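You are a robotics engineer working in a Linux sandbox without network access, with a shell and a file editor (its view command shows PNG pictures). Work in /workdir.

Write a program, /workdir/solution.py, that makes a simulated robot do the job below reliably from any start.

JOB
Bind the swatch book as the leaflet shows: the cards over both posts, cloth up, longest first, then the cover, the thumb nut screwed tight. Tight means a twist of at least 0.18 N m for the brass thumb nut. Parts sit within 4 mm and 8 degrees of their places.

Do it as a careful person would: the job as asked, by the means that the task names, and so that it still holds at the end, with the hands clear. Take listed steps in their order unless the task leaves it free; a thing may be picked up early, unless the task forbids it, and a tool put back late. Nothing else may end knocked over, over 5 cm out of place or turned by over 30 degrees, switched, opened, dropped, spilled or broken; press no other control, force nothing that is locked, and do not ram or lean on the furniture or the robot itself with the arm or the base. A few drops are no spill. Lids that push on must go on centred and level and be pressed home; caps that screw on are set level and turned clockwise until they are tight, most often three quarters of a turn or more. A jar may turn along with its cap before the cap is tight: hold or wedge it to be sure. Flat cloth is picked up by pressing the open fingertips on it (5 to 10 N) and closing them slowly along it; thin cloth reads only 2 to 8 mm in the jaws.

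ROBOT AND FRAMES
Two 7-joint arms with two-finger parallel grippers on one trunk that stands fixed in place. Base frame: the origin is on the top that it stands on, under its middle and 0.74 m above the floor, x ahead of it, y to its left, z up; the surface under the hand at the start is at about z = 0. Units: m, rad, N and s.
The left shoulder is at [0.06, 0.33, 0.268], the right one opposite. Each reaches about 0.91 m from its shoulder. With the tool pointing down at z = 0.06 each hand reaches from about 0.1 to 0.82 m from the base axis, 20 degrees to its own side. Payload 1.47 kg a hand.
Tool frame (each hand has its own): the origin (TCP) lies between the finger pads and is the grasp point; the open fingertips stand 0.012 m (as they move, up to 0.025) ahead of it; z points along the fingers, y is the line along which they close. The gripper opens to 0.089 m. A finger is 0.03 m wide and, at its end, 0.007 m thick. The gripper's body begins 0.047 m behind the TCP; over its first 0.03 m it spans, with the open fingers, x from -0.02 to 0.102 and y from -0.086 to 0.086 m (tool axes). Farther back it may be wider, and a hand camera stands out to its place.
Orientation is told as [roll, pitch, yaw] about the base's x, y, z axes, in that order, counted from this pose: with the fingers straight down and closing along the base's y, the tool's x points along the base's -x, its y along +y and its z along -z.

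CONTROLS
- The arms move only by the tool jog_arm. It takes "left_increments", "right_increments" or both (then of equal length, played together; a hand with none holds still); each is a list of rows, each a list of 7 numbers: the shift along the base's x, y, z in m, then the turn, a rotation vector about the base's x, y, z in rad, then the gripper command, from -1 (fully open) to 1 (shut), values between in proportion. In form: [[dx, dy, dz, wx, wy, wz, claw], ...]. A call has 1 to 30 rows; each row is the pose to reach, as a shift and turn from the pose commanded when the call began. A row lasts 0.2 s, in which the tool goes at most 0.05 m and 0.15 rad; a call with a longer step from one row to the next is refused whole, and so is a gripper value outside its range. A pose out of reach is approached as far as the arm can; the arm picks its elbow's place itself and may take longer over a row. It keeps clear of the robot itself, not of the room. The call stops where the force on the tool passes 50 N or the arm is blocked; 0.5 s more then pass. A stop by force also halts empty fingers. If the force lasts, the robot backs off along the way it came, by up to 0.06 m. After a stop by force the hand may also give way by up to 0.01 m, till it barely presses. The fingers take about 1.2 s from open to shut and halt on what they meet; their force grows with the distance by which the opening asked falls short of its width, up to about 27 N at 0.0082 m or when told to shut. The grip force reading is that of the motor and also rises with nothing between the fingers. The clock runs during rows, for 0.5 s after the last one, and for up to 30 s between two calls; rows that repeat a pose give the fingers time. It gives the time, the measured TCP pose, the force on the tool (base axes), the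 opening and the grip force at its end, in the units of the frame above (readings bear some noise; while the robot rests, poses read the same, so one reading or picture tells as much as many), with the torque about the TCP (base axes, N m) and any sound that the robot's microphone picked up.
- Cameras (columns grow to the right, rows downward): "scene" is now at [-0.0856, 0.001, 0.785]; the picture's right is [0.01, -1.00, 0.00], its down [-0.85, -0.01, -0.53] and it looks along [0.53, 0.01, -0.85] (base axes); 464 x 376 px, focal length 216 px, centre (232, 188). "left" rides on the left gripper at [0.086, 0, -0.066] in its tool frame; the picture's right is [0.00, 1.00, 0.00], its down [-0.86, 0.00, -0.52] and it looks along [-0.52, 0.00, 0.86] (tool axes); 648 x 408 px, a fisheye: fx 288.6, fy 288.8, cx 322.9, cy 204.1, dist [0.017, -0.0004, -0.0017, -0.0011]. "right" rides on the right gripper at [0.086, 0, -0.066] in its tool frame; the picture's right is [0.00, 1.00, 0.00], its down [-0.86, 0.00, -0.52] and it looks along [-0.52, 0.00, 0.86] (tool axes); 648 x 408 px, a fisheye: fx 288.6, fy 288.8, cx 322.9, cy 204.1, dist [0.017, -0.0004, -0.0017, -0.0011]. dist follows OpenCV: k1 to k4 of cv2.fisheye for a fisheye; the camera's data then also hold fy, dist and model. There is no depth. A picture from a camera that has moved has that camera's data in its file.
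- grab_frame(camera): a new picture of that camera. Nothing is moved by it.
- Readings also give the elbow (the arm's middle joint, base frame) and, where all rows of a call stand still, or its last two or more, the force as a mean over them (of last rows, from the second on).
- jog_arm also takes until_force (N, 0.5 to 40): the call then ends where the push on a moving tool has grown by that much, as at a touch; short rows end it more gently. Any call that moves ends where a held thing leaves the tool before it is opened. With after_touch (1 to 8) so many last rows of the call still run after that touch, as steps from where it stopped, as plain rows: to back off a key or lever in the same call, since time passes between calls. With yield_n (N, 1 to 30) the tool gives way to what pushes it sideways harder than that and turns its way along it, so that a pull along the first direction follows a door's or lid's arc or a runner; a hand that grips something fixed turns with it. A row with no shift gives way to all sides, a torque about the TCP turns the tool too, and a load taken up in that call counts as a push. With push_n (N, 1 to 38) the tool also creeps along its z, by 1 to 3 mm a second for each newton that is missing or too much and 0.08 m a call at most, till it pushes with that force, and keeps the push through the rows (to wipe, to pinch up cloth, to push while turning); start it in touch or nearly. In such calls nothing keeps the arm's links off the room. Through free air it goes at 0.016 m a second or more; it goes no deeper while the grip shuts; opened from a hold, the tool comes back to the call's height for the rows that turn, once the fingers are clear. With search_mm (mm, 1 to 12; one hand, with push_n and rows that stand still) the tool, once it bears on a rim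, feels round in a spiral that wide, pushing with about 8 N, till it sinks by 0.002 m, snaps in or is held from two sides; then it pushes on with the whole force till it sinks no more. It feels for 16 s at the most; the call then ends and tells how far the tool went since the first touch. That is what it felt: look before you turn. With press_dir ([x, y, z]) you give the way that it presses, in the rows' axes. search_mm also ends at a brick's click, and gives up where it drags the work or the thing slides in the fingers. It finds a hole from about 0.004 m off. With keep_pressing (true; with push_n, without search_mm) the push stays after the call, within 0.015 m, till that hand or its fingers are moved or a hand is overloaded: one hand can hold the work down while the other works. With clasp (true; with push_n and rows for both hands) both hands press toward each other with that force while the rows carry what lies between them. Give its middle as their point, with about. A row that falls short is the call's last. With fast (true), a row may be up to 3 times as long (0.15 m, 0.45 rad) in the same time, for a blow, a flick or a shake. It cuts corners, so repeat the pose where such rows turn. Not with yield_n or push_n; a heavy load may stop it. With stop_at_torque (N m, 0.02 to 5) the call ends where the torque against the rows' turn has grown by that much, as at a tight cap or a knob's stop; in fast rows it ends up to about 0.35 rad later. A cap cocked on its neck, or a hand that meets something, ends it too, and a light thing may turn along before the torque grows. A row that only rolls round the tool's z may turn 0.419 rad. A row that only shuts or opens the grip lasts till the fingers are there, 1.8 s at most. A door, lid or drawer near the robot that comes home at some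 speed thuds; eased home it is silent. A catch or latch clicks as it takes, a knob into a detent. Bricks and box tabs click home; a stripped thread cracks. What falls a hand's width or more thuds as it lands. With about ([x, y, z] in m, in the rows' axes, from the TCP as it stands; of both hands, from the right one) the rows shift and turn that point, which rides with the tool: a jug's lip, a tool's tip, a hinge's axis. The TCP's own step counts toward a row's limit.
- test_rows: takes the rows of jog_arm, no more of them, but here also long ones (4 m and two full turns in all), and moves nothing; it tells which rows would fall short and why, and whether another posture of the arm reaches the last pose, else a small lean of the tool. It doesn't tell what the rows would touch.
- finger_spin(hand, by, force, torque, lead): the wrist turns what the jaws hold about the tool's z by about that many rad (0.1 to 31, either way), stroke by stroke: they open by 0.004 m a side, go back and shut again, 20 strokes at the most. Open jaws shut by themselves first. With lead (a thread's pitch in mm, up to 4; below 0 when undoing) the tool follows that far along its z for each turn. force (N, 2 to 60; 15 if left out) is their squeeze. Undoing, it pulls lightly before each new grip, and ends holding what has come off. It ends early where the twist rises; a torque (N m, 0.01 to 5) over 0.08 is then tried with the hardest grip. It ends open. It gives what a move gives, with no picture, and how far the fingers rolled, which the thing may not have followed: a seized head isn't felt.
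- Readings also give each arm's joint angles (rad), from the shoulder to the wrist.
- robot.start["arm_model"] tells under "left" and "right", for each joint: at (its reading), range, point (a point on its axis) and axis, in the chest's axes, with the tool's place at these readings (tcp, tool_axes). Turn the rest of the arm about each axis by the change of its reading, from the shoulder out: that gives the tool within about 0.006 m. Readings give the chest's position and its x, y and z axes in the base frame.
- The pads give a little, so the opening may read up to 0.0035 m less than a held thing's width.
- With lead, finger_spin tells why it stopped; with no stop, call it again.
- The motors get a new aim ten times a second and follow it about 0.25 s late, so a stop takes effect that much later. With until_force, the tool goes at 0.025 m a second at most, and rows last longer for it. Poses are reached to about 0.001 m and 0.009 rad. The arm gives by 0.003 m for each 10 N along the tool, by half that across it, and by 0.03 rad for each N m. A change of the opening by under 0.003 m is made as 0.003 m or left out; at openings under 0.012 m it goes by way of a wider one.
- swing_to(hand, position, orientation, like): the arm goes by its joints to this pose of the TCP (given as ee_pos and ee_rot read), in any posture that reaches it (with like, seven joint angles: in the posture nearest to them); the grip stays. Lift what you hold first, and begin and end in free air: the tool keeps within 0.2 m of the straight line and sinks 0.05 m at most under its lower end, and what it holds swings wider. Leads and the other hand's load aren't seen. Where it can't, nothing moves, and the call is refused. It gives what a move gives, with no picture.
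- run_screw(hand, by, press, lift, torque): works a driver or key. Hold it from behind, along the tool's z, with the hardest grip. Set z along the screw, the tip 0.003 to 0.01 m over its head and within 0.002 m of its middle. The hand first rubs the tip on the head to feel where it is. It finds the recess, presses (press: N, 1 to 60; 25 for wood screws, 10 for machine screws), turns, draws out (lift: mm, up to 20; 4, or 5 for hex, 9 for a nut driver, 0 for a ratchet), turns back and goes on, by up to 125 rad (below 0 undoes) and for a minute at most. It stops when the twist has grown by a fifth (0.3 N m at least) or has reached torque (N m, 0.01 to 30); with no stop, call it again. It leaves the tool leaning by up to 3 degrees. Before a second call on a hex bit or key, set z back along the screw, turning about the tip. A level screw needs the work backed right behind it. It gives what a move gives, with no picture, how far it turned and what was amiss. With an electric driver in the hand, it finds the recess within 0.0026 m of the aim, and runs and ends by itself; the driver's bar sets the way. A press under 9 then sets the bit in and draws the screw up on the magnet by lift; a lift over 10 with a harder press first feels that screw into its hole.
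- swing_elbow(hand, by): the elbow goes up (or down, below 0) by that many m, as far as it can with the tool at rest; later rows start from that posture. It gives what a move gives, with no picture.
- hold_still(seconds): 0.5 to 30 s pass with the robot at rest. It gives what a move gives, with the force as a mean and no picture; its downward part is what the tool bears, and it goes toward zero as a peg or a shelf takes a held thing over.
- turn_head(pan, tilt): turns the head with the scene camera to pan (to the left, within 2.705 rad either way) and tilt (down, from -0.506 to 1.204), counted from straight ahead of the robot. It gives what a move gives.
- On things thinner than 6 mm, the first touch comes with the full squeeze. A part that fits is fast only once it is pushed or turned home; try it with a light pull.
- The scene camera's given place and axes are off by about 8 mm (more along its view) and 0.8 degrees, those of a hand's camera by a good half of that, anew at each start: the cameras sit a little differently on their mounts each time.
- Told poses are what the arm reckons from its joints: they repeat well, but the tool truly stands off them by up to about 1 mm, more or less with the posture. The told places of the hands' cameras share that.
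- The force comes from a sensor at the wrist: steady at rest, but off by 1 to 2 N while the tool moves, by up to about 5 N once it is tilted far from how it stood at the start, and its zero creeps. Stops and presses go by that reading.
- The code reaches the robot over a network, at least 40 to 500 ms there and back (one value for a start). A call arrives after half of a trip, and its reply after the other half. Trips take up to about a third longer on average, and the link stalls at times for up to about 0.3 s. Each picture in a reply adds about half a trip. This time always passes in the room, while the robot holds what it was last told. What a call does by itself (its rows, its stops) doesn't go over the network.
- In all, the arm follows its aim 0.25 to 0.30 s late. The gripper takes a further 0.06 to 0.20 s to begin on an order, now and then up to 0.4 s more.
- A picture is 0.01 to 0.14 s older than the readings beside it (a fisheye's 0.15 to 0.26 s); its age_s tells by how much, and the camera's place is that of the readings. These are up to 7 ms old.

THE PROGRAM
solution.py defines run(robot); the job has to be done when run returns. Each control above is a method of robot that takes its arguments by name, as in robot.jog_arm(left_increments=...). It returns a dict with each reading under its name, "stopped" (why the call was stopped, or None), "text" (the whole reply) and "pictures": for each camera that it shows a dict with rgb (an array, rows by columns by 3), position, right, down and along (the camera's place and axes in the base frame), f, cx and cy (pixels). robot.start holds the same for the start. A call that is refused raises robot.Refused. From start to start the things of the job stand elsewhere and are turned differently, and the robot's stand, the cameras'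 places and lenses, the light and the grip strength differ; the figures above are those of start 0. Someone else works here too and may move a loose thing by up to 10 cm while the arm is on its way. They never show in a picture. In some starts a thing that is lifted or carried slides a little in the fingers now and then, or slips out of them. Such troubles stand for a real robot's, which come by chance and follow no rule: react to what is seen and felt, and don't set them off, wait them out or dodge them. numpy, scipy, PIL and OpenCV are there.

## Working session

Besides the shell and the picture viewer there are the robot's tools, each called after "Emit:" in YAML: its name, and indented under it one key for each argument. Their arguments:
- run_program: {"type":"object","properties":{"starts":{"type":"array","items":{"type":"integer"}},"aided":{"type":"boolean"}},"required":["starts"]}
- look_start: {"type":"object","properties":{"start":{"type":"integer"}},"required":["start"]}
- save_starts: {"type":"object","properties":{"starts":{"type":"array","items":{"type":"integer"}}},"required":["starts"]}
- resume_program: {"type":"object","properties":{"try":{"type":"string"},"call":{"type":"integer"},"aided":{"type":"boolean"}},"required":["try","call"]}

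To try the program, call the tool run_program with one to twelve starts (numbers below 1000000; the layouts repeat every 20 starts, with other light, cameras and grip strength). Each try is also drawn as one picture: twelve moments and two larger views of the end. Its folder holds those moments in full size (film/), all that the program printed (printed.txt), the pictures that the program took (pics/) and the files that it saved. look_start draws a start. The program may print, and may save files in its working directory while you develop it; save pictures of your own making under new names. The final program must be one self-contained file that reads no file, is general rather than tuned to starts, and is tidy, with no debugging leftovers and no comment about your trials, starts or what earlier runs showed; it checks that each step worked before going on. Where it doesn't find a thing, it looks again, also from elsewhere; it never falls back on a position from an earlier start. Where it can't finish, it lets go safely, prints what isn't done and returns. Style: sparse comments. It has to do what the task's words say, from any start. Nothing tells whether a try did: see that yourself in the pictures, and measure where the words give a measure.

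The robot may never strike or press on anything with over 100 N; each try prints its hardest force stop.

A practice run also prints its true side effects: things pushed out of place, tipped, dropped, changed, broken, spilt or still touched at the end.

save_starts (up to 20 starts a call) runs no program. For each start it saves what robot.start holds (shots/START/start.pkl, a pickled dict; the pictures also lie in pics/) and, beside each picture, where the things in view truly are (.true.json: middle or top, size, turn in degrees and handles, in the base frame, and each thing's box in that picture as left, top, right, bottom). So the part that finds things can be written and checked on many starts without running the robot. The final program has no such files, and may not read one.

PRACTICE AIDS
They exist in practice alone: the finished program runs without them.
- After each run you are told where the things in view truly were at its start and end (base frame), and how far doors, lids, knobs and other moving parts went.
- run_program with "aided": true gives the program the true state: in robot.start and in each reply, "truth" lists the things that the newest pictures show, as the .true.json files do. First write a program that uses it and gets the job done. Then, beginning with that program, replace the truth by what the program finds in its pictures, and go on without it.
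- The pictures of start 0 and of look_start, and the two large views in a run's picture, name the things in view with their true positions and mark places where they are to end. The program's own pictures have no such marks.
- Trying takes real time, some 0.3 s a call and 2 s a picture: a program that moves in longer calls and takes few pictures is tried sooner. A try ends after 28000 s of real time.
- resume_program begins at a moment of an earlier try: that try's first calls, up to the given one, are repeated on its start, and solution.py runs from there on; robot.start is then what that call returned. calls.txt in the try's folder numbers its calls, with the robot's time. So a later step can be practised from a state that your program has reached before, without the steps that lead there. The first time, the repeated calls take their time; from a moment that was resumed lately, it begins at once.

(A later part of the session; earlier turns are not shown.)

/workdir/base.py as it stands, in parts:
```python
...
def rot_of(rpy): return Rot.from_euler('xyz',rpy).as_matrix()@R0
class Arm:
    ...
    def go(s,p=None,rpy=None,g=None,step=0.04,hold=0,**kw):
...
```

Emit:
run_program:
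  starts: [0,1,2,3]
  aided: true

```text
start 0: the program ran to its end; ended at 37 s after 26 calls; force stops 0; side effects: swatch back is still touched; picture: runs/006_start0/film.png
truly, at the start (base frame, m): green swatch card middle [0.332, 0.135, 0.038], turned -90.0 degrees; orange swatch card middle [0.434, -0.14, 0.038], turned -90.0 degrees; cream swatch card middle [0.439, 0.305, 0.038], turned -90.0 degrees; blue swatch card middle [0.315, 0.22, 0.038], turned -90.0 degrees; yellow swatch card middle [0.45, -0.055, 0.038], turned -90.0 degrees; purple swatch card middle [0.455, 0.22, 0.038], turned -90.0 degrees; teal swatch card middle [0.299, -0.055, 0.038], turned -90.0 degrees; red swatch card middle [0.293, 0.305, 0.038], turned -90.0 degrees; pink swatch card middle [0.472, 0.135, 0.038], turned -90.0 degrees; black book cover middle [0.282, -0.14, 0.04], turned -90.0 degrees; brass thumb nut middle [0.36, -0.225, 0.035], turned -90.0 degrees; swatch book back middle [0.38, 0.04, 0.061], turned -90.0 degrees; swatch work board middle [0.38, 0.04, 0.018], turned -90.0 degrees; swatch book leaflet middle [0.635, 0.05, 0.133], turned -89.0 degrees; teal t-shirt middle [0.527, 0.554, 0.036], its own corners (two of the hem, then the upper outer ends) [[0.519, 0.572, 0.025], [0.513, 0.552, 0.005], [0.588, 0.535, 0.005], [0.423, 0.53, 0.012]], the middle of its top edge [0.524, 0.492, 0.005], 19% lying open; sample basket middle [0.52, 0.55, 0.03], turned -90.0 degrees
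truly, at the end (base frame, m): green swatch card middle [0.38, 0.04, 0.039], turned -90.0 degrees; orange swatch card middle [0.434, -0.14, 0.038], turned -90.0 degrees; cream swatch card middle [0.439, 0.305, 0.038], turned -90.0 degrees; blue swatch card middle [0.315, 0.22, 0.038], turned -90.0 degrees; yellow swatch card middle [0.45, -0.055, 0.038], turned -90.0 degrees; purple swatch card middle [0.455, 0.22, 0.038], turned -90.0 degrees; teal swatch card middle [0.299, -0.055, 0.038], turned -90.0 degrees; red swatch card middle [0.293, 0.305, 0.038], turned -90.0 degrees; pink swatch card middle [0.472, 0.135, 0.038], turned -90.0 degrees; black book cover middle [0.282, -0.14, 0.04], turned -90.0 degrees; brass thumb nut middle [0.36, -0.225, 0.035], turned -90.0 degrees; swatch book back middle [0.379, 0.04, 0.06], turned -90.0 degrees; swatch work board middle [0.38, 0.04, 0.018], turned -90.0 degrees; swatch book leaflet middle [0.635, 0.05, 0.133], turned -89.0 degrees; checked neckerchief middle [0.542, -0.468, 0.021], its own corners [[0.514, -0.506, 0.001], [0.441, -0.419, 0.004], [0.515, -0.406, 0.025], [0.67, -0.557, 0.001]], 26% lying open
 [-0.03, -0.04, -0.01] op 0.0521 26.6 None 16.2 []
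left [0.4331 0.0403 0.123 ] -> [0.433, 0.0395, 0.1223] [0.0, -0.002, 0.0] F [-0.2, 0.4, -0.3] T [-0.05, -0.05, 0.0] op 0.0521 25.8 None 17.3 []
left [0.4331 0.0406 0.12  ] -> [0.4329, 0.0406, 0.1204] [0.0, -0.002, 0.0] F [0.0, 0.1, -0.1] T [-0.03, -0.03, -0.01] op 0.0521 25.3 None 18.4 []
left [0.4331 0.0402 0.118 ] -> [0.4328, 0.0393, 0.1181] [0.001, -0.002, 0.0] F [-0.1, 0.4, -0.3] T [-0.07, -0.03, 0.0] op 0.0521 26.0 None 19.5 []
left [0.4331 0.0402 0.055 ] -> [0.4337, 0.0402, 0.1002] [0.001, 0.0, 0.0] F [-0.4, 0.5, 0.0] T [-0.09, -0.06, 0.0] op 0.0156 1.6 stopped in row 5 (left hand): the held thing left the tool; the commanded pose is now the measured one 21.3 []
BLOCKED
     blocked green swatch card [0.381, 0.04, 0.039] -90.0 0 
left [0.4337 0.0402 0.1002] -> [0.4342, 0.0399, 0.0999] [0.001, 0.0, 0.0] F [-3.8, 2.7, 7.4] T [-0.02, -0.05, -0.01] op 0.0061 26.3 None 23.9 []
left [0.4342 0.0399 0.055 ] -> [0.4341, 0.0399, 0.0993] [0.001, 0.0, 0.0] F [-0.5, 0.4, -0.1] T [-0.06, -0.04, 0.0] op 0.0061 26.6 stopped in row 3 (left hand): the force on the tool changed by as much as was asked; the commanded pose now lies on the row's line, as far along as the tool got 25.4 []
BLOCKED
     blocked green swatch card [0.381, 0.04, 0.041] -90.0 1 
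left [0.4341 0.0399 0.0993] -> [0.4344, 0.0399, 0.0959] [0.002, -0.003, 0.0] F [-0.8, 2.6, 7.0] T [-0.03, -0.06, 0.02] op 0.0061 26.2 None 28.0 []
left [0.4344 0.0399 0.055 ] -> [0.4344, 0.0399, 0.0954] [0.002, 0.0, -0.002] F [0.4, 0.6, 0.0] T [-0.05, -0.07, -0.01] op 0.0061 26.3 stopped in row 2 (left hand): the force on the tool changed by as much as was asked; the commanded pose now lies on the row's line, as far along as the tool got 29.3 []
BLOCKED
     blocked green swatch card [0.38, 0.04, 0.039] -90.0 0 
left [0.4344 0.0399 0.0954] -> [0.4347, 0.0398, 0.0941] [0.0, -0.004, 0.002] F [-2.3, 2.7, 9.1] T [0.01, -0.08, 0.0] op 0.0061 26.1 None 31.9 []
left [0.4347 0.0398 0.055 ] -> [0.4356, 0.0399, 0.0828] [-0.002, -0.01, 0.005] F [2.2, 0.6, -0.1] T [-0.02, -0.14, 0.0] op 0.0061 26.3 stopped in row 6 (left hand): the force on the tool changed by as much as was asked; the commanded pose now lies on the row's line, as far along as the tool got 33.9 []
BLOCKED
     blocked green swatch card [0.38, 0.04, 0.041] -90.0 2 
left [0.4356 0.0399 0.0828] -> [0.4364, 0.0399, 0.079] [-0.004, -0.007, -0.002] F [1.7, 2.4, 7.5] T [0.05, -0.11, 0.01] op 0.0061 26.2 None 36.6 []
STUCK

start 1: the program ran to its end; ended at 225 s after 183 calls; force stops 0; side effects: swatch nut is still touched; picture: runs/006_start1/film.png
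truly, at the start (base frame, m): green swatch card middle [0.332, 0.085, 0.038], turned -90.0 degrees; orange swatch card middle [0.434, -0.19, 0.038], turned -90.0 degrees; cream swatch card middle [0.439, 0.255, 0.038], turned -90.0 degrees; blue swatch card middle [0.315, 0.17, 0.038], turned -90.0 degrees; yellow swatch card middle [0.45, -0.105, 0.038], turned -90.0 degrees; purple swatch card middle [0.455, 0.17, 0.038], turned -90.0 degrees; teal swatch card middle [0.299, -0.105, 0.038], turned -90.0 degrees; red swatch card middle [0.293, 0.255, 0.038], turned -90.0 degrees; pink swatch card middle [0.472, 0.085, 0.038], turned -90.0 degrees; black book cover middle [0.282, -0.19, 0.04], turned -90.0 degrees; brass thumb nut middle [0.36, -0.275, 0.035], turned -90.0 degrees; swatch book back middle [0.38, -0.01, 0.061], turned -90.0 degrees; swatch work board middle [0.38, -0.01, 0.018], turned -90.0 degrees; swatch book leaflet middle [0.643, -0.017, 0.133], turned -92.0 degrees; teal t-shirt middle [0.527, 0.504, 0.036], its own corners (two of the hem, then the upper outer ends) [[0.519, 0.522, 0.025], [0.513, 0.502, 0.005], [0.588, 0.485, 0.005], [0.423, 0.48, 0.012]], the middle of its top edge [0.524, 0.442, 0.005], 19% lying open; sample basket middle [0.52, 0.5, 0.03], turned -90.0 degrees
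truly, at the end (base frame, m): green swatch card middle [0.38, -0.009, 0.039], turned -90.0 degrees; orange swatch card middle [0.386, -0.01, 0.043], turned -90.0 degrees; cream swatch card middle [0.392, -0.009, 0.047], turned -90.0 degrees; blue swatch card middle [0.397, -0.01, 0.051], turned -90.0 degrees; yellow swatch card middle [0.403, -0.01, 0.055], turned -91.0 degrees; purple swatch card middle [0.408, -0.01, 0.059], turned -90.0 degrees; teal swatch card middle [0.414, -0.009, 0.063], turned -90.0 degrees; red swatch card middle [0.419, -0.01, 0.067], turned -90.0 degrees; pink swatch card middle [0.425, -0.009, 0.071], turned -90.0 degrees; black book cover middle [0.431, -0.009, 0.077], turned -90.0 degrees; brass thumb nut middle [0.44, -0.01, 0.094], turned -90.0 degrees; swatch book back middle [0.38, -0.01, 0.061], turned -90.0 degrees; swatch work board middle [0.38, -0.01, 0.018], turned -90.0 degrees; swatch book leaflet middle [0.643, -0.017, 0.133], turned -92.0 degrees; teal t-shirt middle [0.527, 0.504, 0.036], its own corners (two of the hem, then the upper outer ends) [[0.519, 0.522, 0.025], [0.513, 0.502, 0.005], [0.588, 0.485, 0.005], [0.423, 0.48, 0.012]], the middle of its top edge [0.524, 0.442, 0.005], 19% lying open; sample basket middle [0.52, 0.5, 0.03], turned -90.0 degrees
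] T [-0.02, 0.04, 0.0] op 0.0519 25.6 None 203.8 []
right [ 0.4333 -0.0096  0.091 ] -> [0.4339, -0.0096, 0.0947] [-0.002, 0.0, 0.002] F [-0.2, -0.4, 1.2] T [0.01, 0.05, -0.01] op 0.0519 26.1 stopped in row 7 (right hand): the force on the tool changed by as much as was asked; the commanded pose now lies on the row's line, as far along as the tool got 206.2 []
     down black book cover [0.431, -0.01, 0.077] -90.0 0 
right [ 0.4339 -0.0096  0.0947] -> [0.4339, -0.0096, 0.0947] [-0.002, 0.0, 0.002] F [0.3, -0.2, 0.1] T [0.0, 0.05, 0.0] op 0.064 0.0 None 208.0 []
right [ 0.4339 -0.0096  0.135 ] -> [0.4328, -0.0092, 0.1338] [-0.002, 0.0, 0.002] F [0.5, -0.3, 0.2] T [0.02, 0.07, -0.01] op 0.064 0.0 None 209.9 []
right [ 0.36  -0.275  0.135] -> [0.3588, -0.2749, 0.1341] [0.003, -0.003, 0.002] F [0.4, -0.2, 0.2] T [0.01, 0.06, -0.01] op 0.0499 0.1 None 212.0 []
     above brass thumb nut [0.36, -0.275, 0.035] -90.0 0 
right [ 0.36  -0.275  0.055] -> [0.3596, -0.2738, 0.054] [-0.002, 0.002, 0.002] F [0.2, 0.2, 0.3] T [-0.04, 0.03, 0.0] op 0.0499 0.1 None 213.6 []
     low brass thumb nut [0.36, -0.275, 0.035] -90.0 0 
right [ 0.36  -0.275  0.055] -> [0.3594, -0.2741, 0.0539] [-0.002, 0.0, 0.002] F [0.3, -0.2, 0.5] T [-0.01, 0.07, -0.01] op 0.0279 27.5 None 215.8 []
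right [ 0.36  -0.275  0.135] -> [0.3593, -0.2745, 0.1339] [-0.002, 0.0, 0.002] F [0.3, 0.1, -0.5] T [-0.04, 0.05, -0.01] op 0.0279 27.1 None 217.1 []
     lifted brass thumb nut [0.36, -0.275, 0.115] -90.0 0 
right [ 0.44  -0.01   0.135] -> [0.4391, -0.0095, 0.134] [0.0, 0.0, 0.002] F [0.3, 0.0, -0.4] T [-0.01, 0.04, -0.01] op 0.0279 27.0 None 219.6 []
     over brass thumb nut [0.44, -0.009, 0.115] -90.0 1 
right [ 0.44  -0.01   0.132] -> [0.4392, -0.0094, 0.1312] [-0.002, 0.0, 0.002] F [0.3, 0.1, -0.1] T [-0.02, 0.04, -0.01] op 0.0279 26.3 None 220.8 []
right [ 0.4405 -0.0104  0.129 ] -> [0.4401, -0.0099, 0.1282] [0.0, 0.0, 0.002] F [0.5, -0.2, -0.5] T [0.03, 0.06, 0.0] op 0.0279 26.9 None 221.7 []
right [ 0.4404 -0.0104  0.126 ] -> [0.4395, -0.0099, 0.125] [-0.002, 0.0, 0.002] F [0.2, -0.1, -0.4] T [0.0, 0.03, 0.0] op 0.0279 27.1 None 222.6 []
right [ 0.4404 -0.0104  0.105 ] -> [0.4399, -0.01, 0.1135] [-0.002, 0.0, 0.002] F [0.4, 0.8, 0.3] T [-0.07, 0.07, -0.02] op 0.0279 27.4 stopped in row 8 (right hand): the force on the tool changed by as much as was asked; the commanded pose now lies on the row's line, as far along as the tool got 224.9 []
     down brass thumb nut [0.44, -0.01, 0.094] -90.0 0

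start 2: the program ran to its end; ended at 241 s after 184 calls; force stops 0; side effects: swatch back is still touched; swatch pink is still touched; picture: runs/006_start2/film.png
truly, at the start (base frame, m): green swatch card middle [0.332, 0.085, 0.038], turned -90.0 degrees; orange swatch card middle [0.434, -0.19, 0.038], turned -90.0 degrees; cream swatch card middle [0.439, 0.255, 0.038], turned -90.0 degrees; blue swatch card middle [0.315, 0.17, 0.038], turned -90.0 degrees; yellow swatch card middle [0.45, -0.105, 0.038], turned -90.0 degrees; purple swatch card middle [0.455, 0.17, 0.038], turned -90.0 degrees; teal swatch card middle [0.299, -0.105, 0.038], turned -90.0 degrees; red swatch card middle [0.293, 0.255, 0.038], turned -90.0 degrees; pink swatch card middle [0.472, 0.085, 0.038], turned -90.0 degrees; black book cover middle [0.282, -0.19, 0.04], turned -90.0 degrees; brass thumb nut middle [0.36, -0.275, 0.035], turned -90.0 degrees; swatch book back middle [0.38, -0.01, 0.061], turned -90.0 degrees; swatch work board middle [0.38, -0.01, 0.018], turned -90.0 degrees; swatch book leaflet middle [0.636, 0.007, 0.133], turned -91.0 degrees; checked neckerchief middle [0.542, -0.518, 0.021], its own corners [[0.514, -0.556, 0.001], [0.441, -0.469, 0.004], [0.515, -0.456, 0.025], [0.67, -0.607, 0.001]], 26% lying open
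truly, at the end (base frame, m): green swatch card middle [0.381, -0.011, 0.04], turned -90.0 degrees; orange swatch card middle [0.387, -0.011, 0.044], turned -90.0 degrees; cream swatch card middle [0.392, -0.011, 0.048], turned -90.0 degrees; blue swatch card middle [0.397, -0.011, 0.052], turned -90.0 degrees; yellow swatch card middle [0.403, -0.011, 0.056], turned -90.0 degrees; purple swatch card middle [0.409, -0.011, 0.06], turned -90.0 degrees; teal swatch card middle [0.414, -0.012, 0.064], turned -90.0 degrees; red swatch card middle [0.42, -0.012, 0.068], turned -90.0 degrees; pink swatch card middle [0.425, -0.013, 0.072], turned -90.0 degrees; black book cover middle [0.282, -0.19, 0.04], turned -90.0 degrees; brass thumb nut middle [0.36, -0.275, 0.035], turned -90.0 degrees; swatch book back middle [0.381, -0.012, 0.062], turned -90.0 degrees; swatch work board middle [0.38, -0.01, 0.018], turned -90.0 degrees; swatch book leaflet middle [0.636, 0.007, 0.133], turned -91.0 degrees; checked neckerchief middle [0.542, -0.518, 0.021], its own corners [[0.514, -0.556, 0.001], [0.441, -0.469, 0.004], [0.515, -0.456, 0.025], [0.67, -0.607, 0.001]], 26% lying open
.0 5 MOVED from [0.387, -0.01, 0.043]
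     blocked cream swatch card [0.392, -0.011, 0.05] -90.0 5 MOVED from [0.392, -0.01, 0.047]
     blocked blue swatch card [0.397, -0.012, 0.054] -90.0 5 MOVED from [0.397, -0.01, 0.051]
     blocked yellow swatch card [0.403, -0.012, 0.058] -90.0 6 MOVED from [0.403, -0.01, 0.055]
     blocked purple swatch card [0.409, -0.012, 0.062] -90.0 6 MOVED from [0.409, -0.01, 0.059]
     blocked teal swatch card [0.414, -0.013, 0.066] -90.0 6 MOVED from [0.414, -0.011, 0.063]
     blocked red swatch card [0.42, -0.013, 0.07] -90.0 6 MOVED from [0.419, -0.01, 0.067]
     blocked pink swatch card [0.425, -0.014, 0.073] -90.0 6 
     blocked swatch book back [0.381, -0.013, 0.063] -90.0 5 MOVED from [0.38, -0.01, 0.061]
left [ 0.4344 -0.008   0.0985] -> [0.4345, -0.004, 0.1005] [0.019, -0.002, 0.007] F [-2.0, 10.9, 7.5] T [0.36, 0.15, -0.16] op 0.0292 24.8 None 231.0 []
left [ 0.4345 -0.004   0.087 ] -> [0.4343, -0.002, 0.1] [0.023, 0.002, 0.002] F [-0.6, 3.3, 1.8] T [0.12, 0.07, -0.24] op 0.0284 22.8 stopped in row 2 (left hand): the force on the tool changed by as much as was asked; the commanded pose now lies on the row's line, as far along as the tool got 232.1 []
BLOCKED
     blocked pink swatch card [0.425, -0.013, 0.073] -90.0 7 
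left [ 0.4343 -0.002   0.1   ] -> [0.4344, -0.0015, 0.0996] [0.021, 0.001, 0.002] F [-3.4, 5.6, 7.0] T [0.05, 0.12, -0.21] op 0.0284 22.6 None 234.2 []
left [ 0.4344 -0.0015  0.087 ] -> [0.4347, -0.0013, 0.0996] [0.021, 0.005, -0.002] F [-1.2, 2.9, 2.4] T [0.03, 0.06, -0.13] op 0.028 22.4 stopped in row 2 (left hand): the force on the tool changed by as much as was asked; the commanded pose now lies on the row's line, as far along as the tool got 235.4 []
BLOCKED
     blocked pink swatch card [0.425, -0.012, 0.072] -90.0 7 
left [ 0.4347 -0.0013  0.0996] -> [0.4347, -0.0014, 0.0995] [0.021, 0.002, 0.002] F [-4.1, 7.5, 7.8] T [0.12, 0.18, -0.27] op 0.028 22.2 None 237.5 []
left [ 0.4347 -0.0014  0.087 ] -> [0.4345, -0.0013, 0.0995] [0.019, 0.003, -0.002] F [-1.3, 3.2, 2.8] T [0.04, 0.06, -0.14] op 0.028 21.9 stopped in row 2 (left hand): the force on the tool changed by as much as was asked; the commanded pose now lies on the row's line, as far along as the tool got 238.7 []
BLOCKED
     blocked pink swatch card [0.425, -0.012, 0.072] -90.0 7 
left [ 0.4345 -0.0013  0.0995] -> [0.4347, -0.0015, 0.0996] [0.023, 0.0, 0.002] F [-3.1, 6.4, 7.7] T [0.07, 0.15, -0.22] op 0.028 22.6 None 240.8 []
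STUCK

start 3: the program ran to its end; ended at 228 s after 186 calls; force stops 0; side effects: swatch nut is still touched; picture: runs/006_start3/film.png
truly, at the start (base frame, m): green swatch card middle [0.332, 0.085, 0.038], turned -90.0 degrees; orange swatch card middle [0.434, -0.19, 0.038], turned -90.0 degrees; cream swatch card middle [0.439, 0.255, 0.038], turned -90.0 degrees; blue swatch card middle [0.315, 0.17, 0.038], turned -90.0 degrees; yellow swatch card middle [0.45, -0.105, 0.038], turned -90.0 degrees; purple swatch card middle [0.455, 0.17, 0.038], turned -90.0 degrees; teal swatch card middle [0.299, -0.105, 0.038], turned -90.0 degrees; red swatch card middle [0.293, 0.255, 0.038], turned -90.0 degrees; pink swatch card middle [0.472, 0.085, 0.038], turned -90.0 degrees; black book cover middle [0.282, -0.19, 0.04], turned -90.0 degrees; brass thumb nut middle [0.36, -0.275, 0.035], turned -90.0 degrees; swatch book back middle [0.38, -0.01, 0.061], turned -90.0 degrees; swatch work board middle [0.38, -0.01, 0.018], turned -90.0 degrees; swatch book leaflet middle [0.639, -0.035, 0.133], turned -93.0 degrees; checked neckerchief middle [0.542, -0.518, 0.021], its own corners [[0.514, -0.556, 0.001], [0.441, -0.469, 0.004], [0.515, -0.456, 0.025], [0.67, -0.607, 0.001]], 26% lying open
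truly, at the end (base frame, m): green swatch card middle [0.381, -0.01, 0.039], turned -90.0 degrees; orange swatch card middle [0.387, -0.01, 0.043], turned -90.0 degrees; cream swatch card middle [0.391, -0.01, 0.047], turned -90.0 degrees; blue swatch card middle [0.397, -0.01, 0.051], turned -90.0 degrees; yellow swatch card middle [0.403, -0.01, 0.055], turned -90.0 degrees; purple swatch card middle [0.408, -0.01, 0.059], turned -90.0 degrees; teal swatch card middle [0.414, -0.011, 0.063], turned -90.0 degrees; red swatch card middle [0.419, -0.01, 0.067], turned -90.0 degrees; pink swatch card middle [0.424, -0.01, 0.071], turned -90.0 degrees; black book cover middle [0.431, -0.01, 0.077], turned -90.0 degrees; brass thumb nut middle [0.441, -0.009, 0.1], turned -90.0 degrees; swatch book back middle [0.38, -0.01, 0.061], turned -90.0 degrees; swatch work board middle [0.38, -0.01, 0.018], turned -90.0 degrees; swatch book leaflet middle [0.639, -0.035, 0.133], turned -93.0 degrees; teal t-shirt middle [0.527, 0.504, 0.036], its own corners (two of the hem, then the upper outer ends) [[0.519, 0.522, 0.025], [0.513, 0.502, 0.005], [0.588, 0.485, 0.005], [0.423, 0.48, 0.012]], the middle of its top edge [0.524, 0.442, 0.005], 19% lying open; sample basket middle [0.52, 0.5, 0.03], turned -90.0 degrees
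 0.01] op 0.0518 26.8 None 206.7 []
right [ 0.4337 -0.0104  0.091 ] -> [0.4331, -0.0096, 0.0949] [-0.003, -0.002, 0.0] F [-0.2, -0.5, 1.2] T [0.02, 0.05, 0.01] op 0.0518 26.9 stopped in row 7 (right hand): the force on the tool changed by as much as was asked; the commanded pose now lies on the row's line, as far along as the tool got 209.0 []
     down black book cover [0.431, -0.01, 0.077] -90.0 1 
right [ 0.4331 -0.0096  0.0949] -> [0.4331, -0.0097, 0.0949] [-0.003, -0.002, 0.0] F [0.0, -0.5, 0.0] T [0.09, 0.01, 0.01] op 0.0641 0.1 None 210.8 []
right [ 0.4331 -0.0096  0.135 ] -> [0.4323, -0.0103, 0.1351] [-0.003, -0.003, 0.002] F [-0.1, -0.3, -0.3] T [0.05, -0.01, 0.0] op 0.0641 0.1 None 211.8 []
right [ 0.36  -0.275  0.135] -> [0.3595, -0.2747, 0.1346] [0.005, 0.002, 0.002] F [-0.1, -0.2, -0.3] T [0.03, -0.01, 0.0] op 0.05 0.0 None 213.9 []
     above brass thumb nut [0.36, -0.275, 0.035] -90.0 0 
right [ 0.36  -0.275  0.055] -> [0.3598, -0.2757, 0.0548] [0.0, 0.005, -0.002] F [-0.2, -0.1, -0.1] T [0.03, -0.03, 0.01] op 0.05 0.2 None 215.4 []
     low brass thumb nut [0.36, -0.275, 0.035] -90.0 0 
right [ 0.36  -0.275  0.055] -> [0.3596, -0.2755, 0.0548] [0.002, 0.003, 0.0] F [-0.2, -0.3, -0.2] T [0.09, -0.02, 0.02] op 0.0281 28.2 None 217.6 []
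right [ 0.36  -0.275  0.135] -> [0.3595, -0.2759, 0.1354] [0.002, 0.003, 0.0] F [-0.2, 0.0, -1.0] T [0.02, -0.01, 0.01] op 0.0281 27.9 None 218.9 []
     lifted brass thumb nut [0.36, -0.276, 0.115] -90.0 1 
right [ 0.44  -0.01   0.135] -> [0.4397, -0.0108, 0.1354] [0.002, 0.003, 0.0] F [-0.2, -0.2, -0.7] T [0.04, -0.02, 0.0] op 0.0281 27.5 None 222.1 []
     over brass thumb nut [0.44, -0.011, 0.115] -90.0 1 
right [ 0.44  -0.01   0.132] -> [0.4399, -0.0119, 0.1318] [0.002, 0.003, 0.0] F [0.0, -0.1, -0.7] T [0.02, 0.0, 0.02] op 0.0281 28.3 None 223.2 []
right [ 0.4401 -0.0089  0.129 ] -> [0.4399, -0.0104, 0.1293] [0.002, 0.003, 0.0] F [-0.2, -0.4, -0.7] T [0.07, -0.04, 0.01] op 0.0281 27.3 None 224.2 []
right [ 0.4401 -0.0086  0.126 ] -> [0.4399, -0.0093, 0.1257] [0.002, 0.003, 0.0] F [-0.2, -0.3, -0.8] T [0.07, -0.02, 0.0] op 0.0281 27.7 None 225.9 []
right [ 0.4401 -0.0086  0.105 ] -> [0.4402, -0.0096, 0.1206] [0.002, 0.003, 0.0] F [-0.4, -1.1, -0.6] T [0.02, 0.01, 0.0] op 0.0281 27.7 stopped in row 5 (right hand): the force on the tool changed by as much as was asked; the commanded pose now lies on the row's line, as far along as the tool got 227.6 []
     down brass thumb nut [0.441, -0.009, 0.1] -90.0 1
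```

```bash
cd /workdir; grep -n -A14 "low pink" runs/006_start2/printed.txt | cut -c1-250; for s in 1 2 3; do echo == $s; grep -E "MOVED|BLOCKED|LOST|left the tool|over " runs/006_start$s/printed.txt | grep -v "MOVED from .*0.1[01].\]" | cut -c1-150 | head -24; done
```

```text
172:     low pink swatch card [0.472, 0.085, 0.038] -90.0 0 
173-left [0.481  0.085  0.0575] -> [0.4805, 0.0849, 0.0572] [0.004, -0.007, 0.0] F [0.1, 0.0, 0.7] T [0.0, 0.02, 0.0] op 0.052 26.3 None 220.4 []
174-left [0.481 0.085 0.13 ] -> [0.4799, 0.0859, 0.1297] [0.004, -0.007, 0.0] F [0.5, -0.3, 0.7] T [0.04, 0.06, -0.01] op 0.052 26.2 None 221.5 []
175-left [ 0.433 -0.01   0.13 ] -> [0.4321, -0.0102, 0.1297] [0.005, -0.007, 0.002] F [0.2, -0.2, 0.3] T [0.04, 0.03, -0.01] op 0.052 25.9 None 222.8 []
176-     over pink swatch card [0.423, -0.011, 0.107] -90.0 4 
177-left [ 0.433 -0.01   0.126] -> [0.432, -0.0102, 0.1255] [0.004, -0.007, 0.0] F [0.1, -0.1, 0.6] T [0.01, 0.02, 0.0] op 0.052 25.6 None 223.9 []
178-left [ 0.4336 -0.0099  0.123 ] -> [0.4332, -0.009, 0.1223] [0.004, -0.007, 0.0] F [-0.2, 0.1, 0.3] T [-0.01, -0.03, 0.0] op 0.052 25.9 None 224.8 []
179-left [ 0.4335 -0.0105  0.12  ] -> [0.433, -0.0099, 0.1189] [0.004, -0.007, 0.0] F [0.2, 0.2, 0.3] T [-0.04, 0.03, 0.0] op 0.052 25.8 None 225.7 []
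180-left [ 0.4335 -0.0105  0.118 ] -> [0.4325, -0.01, 0.1171] [0.004, -0.007, 0.0] F [0.1, 0.1, 0.1] T [-0.02, 0.02, 0.0] op 0.052 26.1 None 226.6 []
181-left [ 0.4335 -0.0105  0.087 ] -> [0.4344, -0.008, 0.0985] [0.0, -0.005, 0.007] F [-3.0, 7.3, 9.8] T [0.0, 0.13, -0.03] op 0.0388 12.0 stopped in row 8 (left hand): the force on the tool changed by as much as was asked; the commanded pose now lie
182-BLOCKED
183-     blocked green swatch card [0.381, -0.011, 0.042] -90.0 5 MOVED from [0.381, -0.01, 0.039]
184-     blocked orange swatch card [0.387, -0.011, 0.046] -90.0 5 MOVED from [0.387, -0.01, 0.043]
185-     blocked cream swatch card [0.392, -0.011, 0.05] -90.0 5 MOVED from [0.392, -0.01, 0.047]
186-     blocked blue swatch card [0.397, -0.012, 0.054] -90.0 5 MOVED from [0.397, -0.01, 0.051]
== 1
     over green swatch card [0.38, -0.011, 0.11] -90.0 1 
     over orange swatch card [0.385, -0.009, 0.111] -90.0 1 
     over cream swatch card [0.391, -0.011, 0.111] -90.0 0 
     over blue swatch card [0.397, -0.009, 0.11] -90.0 1 
     over yellow swatch card [0.402, -0.01, 0.111] -90.0 0 
     over purple swatch card [0.407, -0.011, 0.11] -91.0 1 
     over teal swatch card [0.414, -0.01, 0.11] -90.0 0 
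     over red swatch card [0.42, -0.009, 0.111] -90.0 1 
     over pink swatch card [0.424, -0.01, 0.111] -90.0 1 
     above black book cover [0.282, -0.19, 0.04] -90.0 0 
     low black book cover [0.282, -0.19, 0.04] -90.0 0 
     over black book cover [0.43, -0.01, 0.112] -90.0 0 
     down black book cover [0.431, -0.01, 0.077] -90.0 0 
     over brass thumb nut [0.44, -0.009, 0.115] -90.0 1 
== 2
     over green swatch card [0.38, -0.01, 0.11] -90.0 1 
     over orange swatch card [0.385, -0.01, 0.111] -90.0 0 
BLOCKED
BLOCKED
     over cream swatch card [0.391, -0.012, 0.111] -90.0 0 
BLOCKED
     over blue swatch card [0.398, -0.009, 0.11] -90.0 1 
BLOCKED
     over yellow swatch card [0.402, -0.009, 0.111] -90.0 0 
BLOCKED
     over purple swatch card [0.407, -0.01, 0.111] -90.0 1 
     over teal swatch card [0.413, -0.011, 0.11] -90.0 1 
BLOCKED
     over red swatch card [0.419, -0.009, 0.11] -90.0 2 
BLOCKED
BLOCKED
     over pink swatch card [0.423, -0.011, 0.107] -90.0 4 
BLOCKED
     blocked green swatch card [0.381, -0.011, 0.042] -90.0 5 MOVED from [0.381, -0.01, 0.039]
     blocked orange swatch card [0.387, -0.011, 0.046] -90.0 5 MOVED from [0.387, -0.01, 0.043]
     blocked cream swatch card [0.392, -0.011, 0.05] -90.0 5 MOVED from [0.392, -0.01, 0.047]
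     blocked blue swatch card [0.397, -0.012, 0.054] -90.0 5 MOVED from [0.397, -0.01, 0.051]
     blocked yellow swatch card [0.403, -0.012, 0.058] -90.0 6 MOVED from [0.403, -0.01, 0.055]
     blocked purple swatch card [0.409, -0.012, 0.062] -90.0 6 MOVED from [0.409, -0.01, 0.059]
== 3
     over green swatch card [0.38, -0.009, 0.111] -90.0 1 
     over orange swatch card [0.385, -0.009, 0.11] -90.0 0 
     over cream swatch card [0.39, -0.011, 0.111] -90.0 0 
     over blue swatch card [0.397, -0.011, 0.11] -90.0 0 
     over yellow swatch card [0.402, -0.01, 0.111] -90.0 0 
     over purple swatch card [0.407, -0.01, 0.11] -90.0 0 
     over teal swatch card [0.412, -0.011, 0.111] -90.0 0 
     over red swatch card [0.418, -0.01, 0.111] -90.0 1 
     over pink swatch card [0.424, -0.011, 0.111] -90.0 1 
BLOCKED
     above black book cover [0.282, -0.19, 0.04] -90.0 0 
     low black book cover [0.282, -0.19, 0.04] -90.0 0 
     over black book cover [0.43, -0.009, 0.113] -90.0 1 
     down black book cover [0.431, -0.01, 0.077] -90.0 1 
     over brass thumb nut [0.44, -0.011, 0.115] -90.0 1 
```

```bash
cd /workdir; python3 -c "
import pickle
o=pickle.load(open('runs/006_start2/out.pkl','rb'))
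for name,what,r,last in o[:7]:
    f=lambda d:[(t['centre'],t['tilt']) for t in d.get('truth',[]) if t['name']==what]
    print(name,what,f(last),f(r),list(r.keys()))
"; grep -B3 -A3 BLOCKED runs/006_start2/printed.txt | cut -c1-175 | head -56
```

```text
above green swatch card [([0.332, 0.085, 0.038], 0)] [([0.332, 0.085, 0.038], 0)] ['stopped', 'text', 'taken', 'truth', 'pictures']
low green swatch card [([0.332, 0.085, 0.038], 0)] [([0.332, 0.085, 0.038], 0)] ['stopped', 'text', 'taken', 'truth', 'pictures']
over green swatch card [([0.38, -0.01, 0.11], 1)] [([0.38, -0.01, 0.11], 1)] ['stopped', 'text', 'taken', 'truth', 'pictures']
down green swatch card [([0.38, -0.01, 0.04], 1)] [([0.38, -0.01, 0.04], 1)] ['stopped', 'text', 'taken', 'truth', 'pictures']
above orange swatch card [([0.434, -0.19, 0.038], 0)] [([0.434, -0.19, 0.038], 0)] ['stopped', 'text', 'taken', 'truth', 'pictures']
low orange swatch card [([0.434, -0.19, 0.038], 0)] [([0.434, -0.19, 0.038], 0)] ['stopped', 'text', 'taken', 'truth', 'pictures']
over orange swatch card [([0.385, -0.01, 0.111], 0)] [([0.385, -0.01, 0.111], 0)] ['stopped', 'text', 'taken', 'truth', 'pictures']
right [ 0.4329 -0.0101  0.12  ] -> [0.4332, -0.01, 0.1199] [0.0, -0.002, 0.0] F [0.0, 0.3, 0.1] T [-0.04, 0.0, 0.0] op 0.052 25.9 None 34.9 []
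right [ 0.4328 -0.0101  0.118 ] -> [0.4331, -0.0101, 0.1179] [0.0, -0.002, 0.0] F [-0.1, 0.3, -0.5] T [-0.04, -0.02, 0.01] op 0.052 26.4 None 35.8 []
right [ 0.4328 -0.0101  0.059 ] -> [0.4328, -0.0093, 0.0988] [-0.002, -0.002, 0.0] F [-0.5, -0.2, 1.0] T [-0.07, -0.01, 0.01] op 0.052 25.6 stopped in row 7 (right hand): the 
BLOCKED
     blocked orange swatch card [0.385, -0.009, 0.08] -90.0 0 
right [ 0.4328 -0.0093  0.0988] -> [0.4335, -0.0091, 0.0989] [0.0, -0.005, 0.0] F [-2.2, -1.2, 8.3] T [-0.1, 0.0, 0.01] op 0.052 26.2 None 40.0 []
right [ 0.4335 -0.0091  0.059 ] -> [0.4335, -0.0093, 0.0983] [0.0, -0.005, 0.0] F [-0.2, -0.2, -0.4] T [-0.02, -0.03, 0.0] op 0.052 26.6 stopped in row 2 (right hand): the for
BLOCKED
     blocked orange swatch card [0.386, -0.009, 0.079] -90.0 0 
right [ 0.4335 -0.0093  0.0983] -> [0.4328, -0.0098, 0.0785] [-0.002, 0.0, 0.0] F [0.1, 0.1, -0.1] T [-0.01, 0.01, 0.01] op 0.052 26.6 None 43.2 []
right [ 0.4328 -0.0098  0.059 ] -> [0.4332, -0.0094, 0.0628] [-0.002, 0.0, 0.0] F [0.0, 0.2, 0.6] T [-0.06, -0.03, 0.0] op 0.052 26.4 stopped in row 5 (right hand): the force 
--
left [ 0.4333 -0.0084  0.12  ] -> [0.4331, -0.0089, 0.1198] [0.0, 0.0, 0.002] F [0.6, 0.0, 0.2] T [-0.01, 0.08, 0.0] op 0.052 26.6 None 61.5 []
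left [ 0.4333 -0.0085  0.118 ] -> [0.4332, -0.0094, 0.1174] [0.0, 0.0, 0.0] F [-0.5, -0.1, -0.2] T [0.01, -0.07, 0.0] op 0.052 26.7 None 62.4 []
left [ 0.4333 -0.0085  0.063 ] -> [0.4334, -0.0094, 0.1143] [-0.002, 0.0, 0.0] F [-0.1, -0.2, -0.2] T [0.03, -0.02, 0.0] op 0.052 26.3 stopped in row 3 (left hand): the force 
BLOCKED
     blocked cream swatch card [0.392, -0.01, 0.095] -90.0 0 
left [ 0.4334 -0.0094  0.1143] -> [0.4314, -0.0083, 0.0666] [-0.021, -0.004, 0.001] F [11.6, -6.0, 2.0] T [-0.05, -0.06, 0.05] op 0.052 26.4 None 84.7 []
left [ 0.4314 -0.0083  0.063 ] -> [0.4315, -0.0083, 0.0667] [-0.022, -0.002, 0.002] F [0.4, -1.0, 0.6] T [-0.02, -0.05, 0.02] op 0.052 27.1 stopped in row 1 (left hand): the f
--
left [ 0.432  -0.0103  0.12  ] -> [0.4318, -0.0103, 0.1199] [0.0, -0.002, -0.003] F [-0.2, 0.3, 0.0] T [-0.05, -0.04, 0.0] op 0.052 25.8 None 103.6 []
left [ 0.4317 -0.0102  0.118 ] -> [0.4319, -0.0104, 0.1178] [-0.002, -0.002, -0.003] F [-0.4, 0.0, 0.0] T [-0.01, -0.07, 0.0] op 0.052 26.2 None 104.5 []
left [ 0.4317 -0.0102  0.067 ] -> [0.4322, -0.0104, 0.1152] [0.0, -0.002, -0.003] F [-0.4, 0.7, -0.1] T [0.0, -0.01, 0.01] op 0.052 25.7 stopped in row 3 (left hand): the forc
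BLOCKED
     blocked blue swatch card [0.397, -0.01, 0.096] -90.0 1 
left [ 0.4322 -0.0104  0.1152] -> [0.4315, -0.0101, 0.0711] [0.005, 0.002, -0.003] F [-0.3, 0.0, 0.6] T [0.02, -0.05, 0.01] op 0.052 26.0 stopped in row 2 (left hand): it sank
left [ 0.4315 -0.0101  0.067 ] -> [0.4319, -0.0104, 0.0712] [0.004, 0.002, -0.003] F [-0.6, 0.2, 1.4] T [-0.02, -0.05, -0.01] op 0.052 26.8 stopped in row 2 (left hand): the f
--
right [ 0.4335 -0.0102  0.12  ] -> [0.4335, -0.0106, 0.1207] [-0.002, 0.0, -0.002] F [0.0, -0.2, 0.0] T [0.03, -0.01, 0.0] op 0.052 26.2 None 129.3 []
right [ 0.4332 -0.0099  0.118 ] -> [0.4335, -0.0098, 0.1187] [-0.002, 0.0, -0.002] F [0.4, 0.1, 0.1] T [-0.01, 0.06, 0.0] op 0.052 26.6 None 130.2 []
right [ 0.4332 -0.0099  0.071 ] -> [0.4332, -0.0089, 0.1148] [-0.002, 0.0, 0.0] F [-0.8, -0.5, 0.4] T [-0.04, -0.04, 0.0] op 0.052 26.2 stopped in row 3 (right hand): the forc
BLOCKED
     blocked yellow swatch card [0.403, -0.009, 0.095] -90.0 1 
right [ 0.4332 -0.0089  0.1148] -> [0.4326, -0.01, 0.075] [-0.004, 0.005, 0.0] F [-0.2, -0.6, 1.4] T [-0.04, -0.03, 0.0] op 0.052 26.4 stopped in row 2 (right hand): it sank a
right [ 0.4326 -0.01    0.071 ] -> [0.4329, -0.01, 0.075] [-0.004, 0.005, 0.0] F [0.2, -0.6, 1.5] T [-0.02, -0.03, 0.0] op 0.052 26.9 stopped in row 1 (right hand): the force 
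--
right [ 0.4337 -0.0095  0.12  ] -> [0.4335, -0.0087, 0.1196] [0.004, 0.001, 0.0] F [0.2, 0.4, 0.0] T [-0.05, 0.02, 0.0] op 0.052 27.0 None 176.8 []
right [ 0.4334 -0.0103  0.118 ] -> [0.4325, -0.0101, 0.1172] [0.004, 0.001, 0.0] F [0.3, 0.2, -0.1] T [-0.04, 0.03, 0.01] op 0.052 26.7 None 177.6 []
right [ 0.4334 -0.0103  0.079 ] -> [0.4334, -0.0102, 0.0988] [0.004, 0.001, 0.0] F [-0.2, 0.1, -0.1] T [-0.01, -0.03, 0.01] op 0.052 26.3 stopped in row 7 (right hand): the fo
BLOCKED
     blocked teal swatch card [0.414, -0.01, 0.08] -90.0 1 
right [ 0.4334 -0.0102  0.0988] -> [0.4334, -0.0094, 0.0827] [0.002, 0.0, 0.0] F [-2.9, -3.5, 9.8] T [-0.11, 0.12, 0.0] op 0.052 27.0 None 181.8 []
right [ 0.4334 -0.0094  0.079 ] -> [0.4335, -0.0092, 0.083] [0.003, -0.002, 0.0] F [-0.3, -0.5, 1.7] T [0.02, 0.01, 0.01] op 0.052 27.1 stopped in row 1 (right hand): the forc
--
left [ 0.4331 -0.0102  0.12  ] -> [0.4326, -0.0103, 0.1194] [0.0, 0.0, -0.004] F [0.2, -0.1, 0.1] T [0.02, 0.03, 0.0] op 0.052 26.2 None 201.8 []
left [ 0.4334 -0.0101  0.118 ] -> [0.4327, -0.0094, 0.1176] [-0.002, -0.002, -0.004] F [0.2, 0.4, 0.4] T [-0.06, 0.02, 0.0] op 0.052 26.2 None 202.7 []
left [ 0.4334 -0.0101  0.083 ] -> [0.4329, -0.0102, 0.0988] [-0.002, -0.002, -0.004] F [-0.2, 0.4, 1.0] T [-0.04, 0.0, 0.01] op 0.052 26.6 stopped in row 7 (left hand): the fo
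BLOCKED
     blocked red swatch card [0.419, -0.01, 0.079] -90.0 2 
left [ 0.4329 -0.0102  0.0988] -> [0.4333, -0.0104, 0.0987] [0.0, -0.003, -0.004] F [-2.4, 2.4, 6.3] T [0.04, 0.0, -0.03] op 0.052 25.9 None 206.8 []
left [ 0.4333 -0.0104  0.083 ] -> [0.4336, -0.0102, 0.0982] [0.0, 0.0, -0.004] F [0.0, 0.3, 0.2] T [-0.01, 0.01, 0.0] op 0.052 26.4 stopped in row 2 (left hand): the force on 
BLOCKED
     blocked red swatch card [0.419, -0.01, 0.079] -90.0 1 
left [ 0.4336 -0.0102  0.0982] -> [0.4338, -0.0102, 0.0872] [-0.002, 0.005, -0.003] F [-0.9, 2.2, 7.4] T [0.0, 0.33, -0.03] op 0.052 26.1 None 210.1 []
left [ 0.4338 -0.0102  0.083 ] -> [0.4338, -0.0102, 0.0871] [-0.003, 0.005, -0.005] F [0.2, 0.1, 0.9] T [-0.02, 0.03, 0.0] op 0.052 26.1 stopped in row 2 (left hand): the forc
--
```

```bash
cd /workdir; tail -4 runs/006_start1/calls.txt; cat base.py > solution.py; cat >> solution.py <<'E'
def G(w): return 1-2*w/0.089
def run(robot):
    a=Arm(robot,'right'); a.g=1
    robot.grab_frame(camera='right')
    def show(r):
        print(r['right_ee_pos'],r['right_ee_rot'],r['right_force'],r['right_wrist_torque'],r['right_opening'],r['right_finger_force'],r['time_s'],'|',r['text'].split('head pan')[1][20:].replace('\n',' / '))
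        for t in r['truth']:
            if 'nut' in t['name'] or 'back' in t['name']: print('     ',{k:v for k,v in t.items() if k not in('size',)})
    show(a.go(hold=3,push_n=4))
    for i in range(5):
        r=robot.finger_spin(hand='right',by=6.28,force=15,torque=0.3,lead=1.0); show(r)
        robot.grab_frame(camera='right')
E
```

```text
180 221.7 s jog_arm
181 222.6 s jog_arm
182 224.9 s jog_arm
183 225.1 s grab_frame
```

Emit:
resume_program:
  try: "runs/006_start1"
  call: 182
  aided: true

```text
start 1: the program ran to its end; ended at 366 s after 12 calls; force stops 0; side effects: none; picture: runs/007_start1/film.png
truly, at the start (base frame, m): green swatch card middle [0.332, 0.085, 0.038], turned -90.0 degrees; orange swatch card middle [0.434, -0.19, 0.038], turned -90.0 degrees; cream swatch card middle [0.439, 0.255, 0.038], turned -90.0 degrees; blue swatch card middle [0.315, 0.17, 0.038], turned -90.0 degrees; yellow swatch card middle [0.45, -0.105, 0.038], turned -90.0 degrees; purple swatch card middle [0.455, 0.17, 0.038], turned -90.0 degrees; teal swatch card middle [0.299, -0.105, 0.038], turned -90.0 degrees; red swatch card middle [0.293, 0.255, 0.038], turned -90.0 degrees; pink swatch card middle [0.472, 0.085, 0.038], turned -90.0 degrees; black book cover middle [0.282, -0.19, 0.04], turned -90.0 degrees; brass thumb nut middle [0.36, -0.275, 0.035], turned -90.0 degrees; swatch book back middle [0.38, -0.01, 0.061], turned -90.0 degrees; swatch work board middle [0.38, -0.01, 0.018], turned -90.0 degrees; swatch book leaflet middle [0.643, -0.017, 0.133], turned -92.0 degrees; teal t-shirt middle [0.527, 0.504, 0.036], its own corners (two of the hem, then the upper outer ends) [[0.519, 0.522, 0.025], [0.513,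 0.502, 0.005], [0.588, 0.485, 0.005], [0.423, 0.48, 0.012]], the middle of its top edge [0.524, 0.442, 0.005], 19% lying open; sample basket middle [0.52, 0.5, 0.03], turned -90.0 degrees
truly, at the end (base frame, m): green swatch card middle [0.38, -0.009, 0.039], turned -91.0 degrees; orange swatch card middle [0.386, -0.01, 0.043], turned -90.0 degrees; cream swatch card middle [0.391, -0.01, 0.047], turned -90.0 degrees; blue swatch card middle [0.396, -0.01, 0.051], turned -90.0 degrees; yellow swatch card middle [0.402, -0.01, 0.055], turned -91.0 degrees; purple swatch card middle [0.408, -0.01, 0.059], turned -91.0 degrees; teal swatch card middle [0.413, -0.01, 0.063], turned -91.0 degrees; red swatch card middle [0.418, -0.01, 0.067], turned -90.0 degrees; pink swatch card middle [0.424, -0.01, 0.071], turned -90.0 degrees; black book cover middle [0.43, -0.01, 0.077], turned -90.0 degrees; brass thumb nut middle [0.44, -0.01, 0.089], turned -89.0 degrees; swatch book back middle [0.38, -0.01, 0.061], turned -90.0 degrees; swatch work board middle [0.38, -0.01, 0.018], turned -90.0 degrees; swatch book leaflet middle [0.643, -0.017, 0.133], turned -92.0 degrees; teal t-shirt middle [0.527, 0.504, 0.036], its own corners (two of the hem, then the upper outer ends) [[0.519, 0.522, 0.025], [0.513, 0.502, 0.005], [0.588, 0.485, 0.005], [0.423, 0.48, 0.012]], the middle of its top edge [0.524, 0.442, 0.005], 19% lying open; sample basket middle [0.52, 0.5, 0.03], turned -90.0 degrees
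right [ 0.4397 -0.0098  0.1137] -> [0.4397, -0.0095, 0.1136] [-0.005, 0.0, 0.002] F [-0.8, -0.1, 3.1] T [-0.17, 0.1, -0.01] op 0.0279 27.1 None 226.7 []
[0.4397, -0.0095, 0.1136] [-0.005, 0.0, 0.002] [-0.8, -0.1, 3.1] [-0.17, 0.1, -0.01] 0.0279 27.1 226.7 | 4]
      {'name': 'brass thumb nut', 'centre': [0.441, -0.01, 0.094], 'yaw': -90.0, 'tilt': 0, 'foot_top_z': [0.087, 0.102]}
      {'name': 'swatch book back', 'centre': [0.38, -0.01, 0.061], 'yaw': -90.0, 'tilt': 0, 'foot_top_z': [0.027, 0.094]}
[0.4408, -0.0102, 0.1124] [0.0, -0.001, -3.14] [0.4, 0.2, 0.3] [-0.04, 0.07, 0.0] 0.042 0.1 246.1 | 4] / fingers rolled: 6.283 / strokes: 3
      {'name': 'brass thumb nut', 'centre': [0.44, -0.01, 0.093], 'yaw': -90.0, 'tilt': 0, 'foot_top_z': [0.086, 0.101]}
      {'name': 'swatch book back', 'centre': [0.38, -0.01, 0.061], 'yaw': -90.0, 'tilt': 0, 'foot_top_z': [0.027, 0.094]}
[0.4396, -0.0097, 0.1116] [-0.003, -0.005, 3.138] [0.3, 0.1, 0.4] [-0.02, 0.04, -0.01] 0.042 0.0 275.7 | 4] / fingers rolled: 6.283 / strokes: 4
      {'name': 'brass thumb nut', 'centre': [0.44, -0.01, 0.092], 'yaw': -90.0, 'tilt': 0, 'foot_top_z': [0.085, 0.1]}
      {'name': 'swatch book back', 'centre': [0.38, -0.01, 0.061], 'yaw': -90.0, 'tilt': 0, 'foot_top_z': [0.027, 0.094]}
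[0.4393, -0.0101, 0.11] [-0.01, -0.003, 3.133] [0.2, 0.0, 0.3] [-0.01, 0.03, -0.01] 0.042 0.0 305.4 | 4] / fingers rolled: 6.283 / strokes: 4
      {'name': 'brass thumb nut', 'centre': [0.44, -0.01, 0.091], 'yaw': -90.0, 'tilt': 0, 'foot_top_z': [0.084, 0.099]}
      {'name': 'swatch book back', 'centre': [0.38, -0.01, 0.061], 'yaw': -90.0, 'tilt': 0, 'foot_top_z': [0.027, 0.094]}
[0.4396, -0.01, 0.1088] [-0.014, 0.0, 3.131] [0.3, -0.1, 0.4] [0.0, 0.06, -0.01] 0.042 0.1 335.3 | 4] / fingers rolled: 6.283 / strokes: 4
      {'name': 'brass thumb nut', 'centre': [0.44, -0.01, 0.09], 'yaw': -90.0, 'tilt': 0, 'foot_top_z': [0.083, 0.098]}
      {'name': 'swatch book back', 'centre': [0.38, -0.01, 0.061], 'yaw': -90.0, 'tilt': 0, 'foot_top_z': [0.027, 0.094]}
[0.44, -0.0105, 0.1074] [-0.018, -0.004, 3.127] [0.7, -0.2, 0.3] [0.02, 0.1, 0.0] 0.042 0.1 365.2 | 4] / fingers rolled: 6.283 / strokes: 4
      {'name': 'brass thumb nut', 'centre': [0.44, -0.01, 0.089], 'yaw': -89.0, 'tilt': 0, 'foot_top_z': [0.082, 0.097]}
      {'name': 'swatch book back', 'centre': [0.38, -0.01, 0.061], 'yaw': -90.0, 'tilt': 0, 'foot_top_z': [0.027, 0.094]}
```

```bash
cd /workdir; tail -4 runs/007_start1/calls.txt; cat base.py > solution.py; cat >> solution.py <<'E'
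def G(w): return 1-2*w/0.089
def run(robot):
    a=Arm(robot,'right')
    robot.grab_frame(camera='right')
    def show(r):
        print(r['right_ee_pos'],r['right_ee_rot'],r['right_force'],r['right_wrist_torque'],r['right_opening'],r['right_finger_force'],r['right_joint angles'][-1],r['time_s'],'|',r['text'].split('head pan')[1][20:].replace('\n',' / '),r['stopped'],[ (k,r[k]) for k in r if k not in robot.start])
        for t in r['truth']:
            if 'nut' in t['name'] or 'back' in t['name']: print('     ',t['name'],t['centre'],t['yaw'],t['tilt'])
    for i in range(2):
        r=robot.finger_spin(hand='right',by=12,force=15,torque=0.3,lead=1.0); show(r)
    a.p=np.array(r['right_ee_pos']); a.R=rot_of(r['right_ee_rot']); y=r['right_ee_rot'][2]
    show(a.go(rpy=[0,0,y+0.6],g=G(0.042)))
    show(a.go(g=1,hold=1))
    for k in range(1,8):
        show(a.go(rpy=[0,0,y+0.6-0.03*k],hold=2))
    show(a.go(g=G(0.042),hold=1))
E
```

```text
191 335.3 s finger_spin
192 335.5 s grab_frame
193 365.2 s finger_spin
194 365.4 s grab_frame
```

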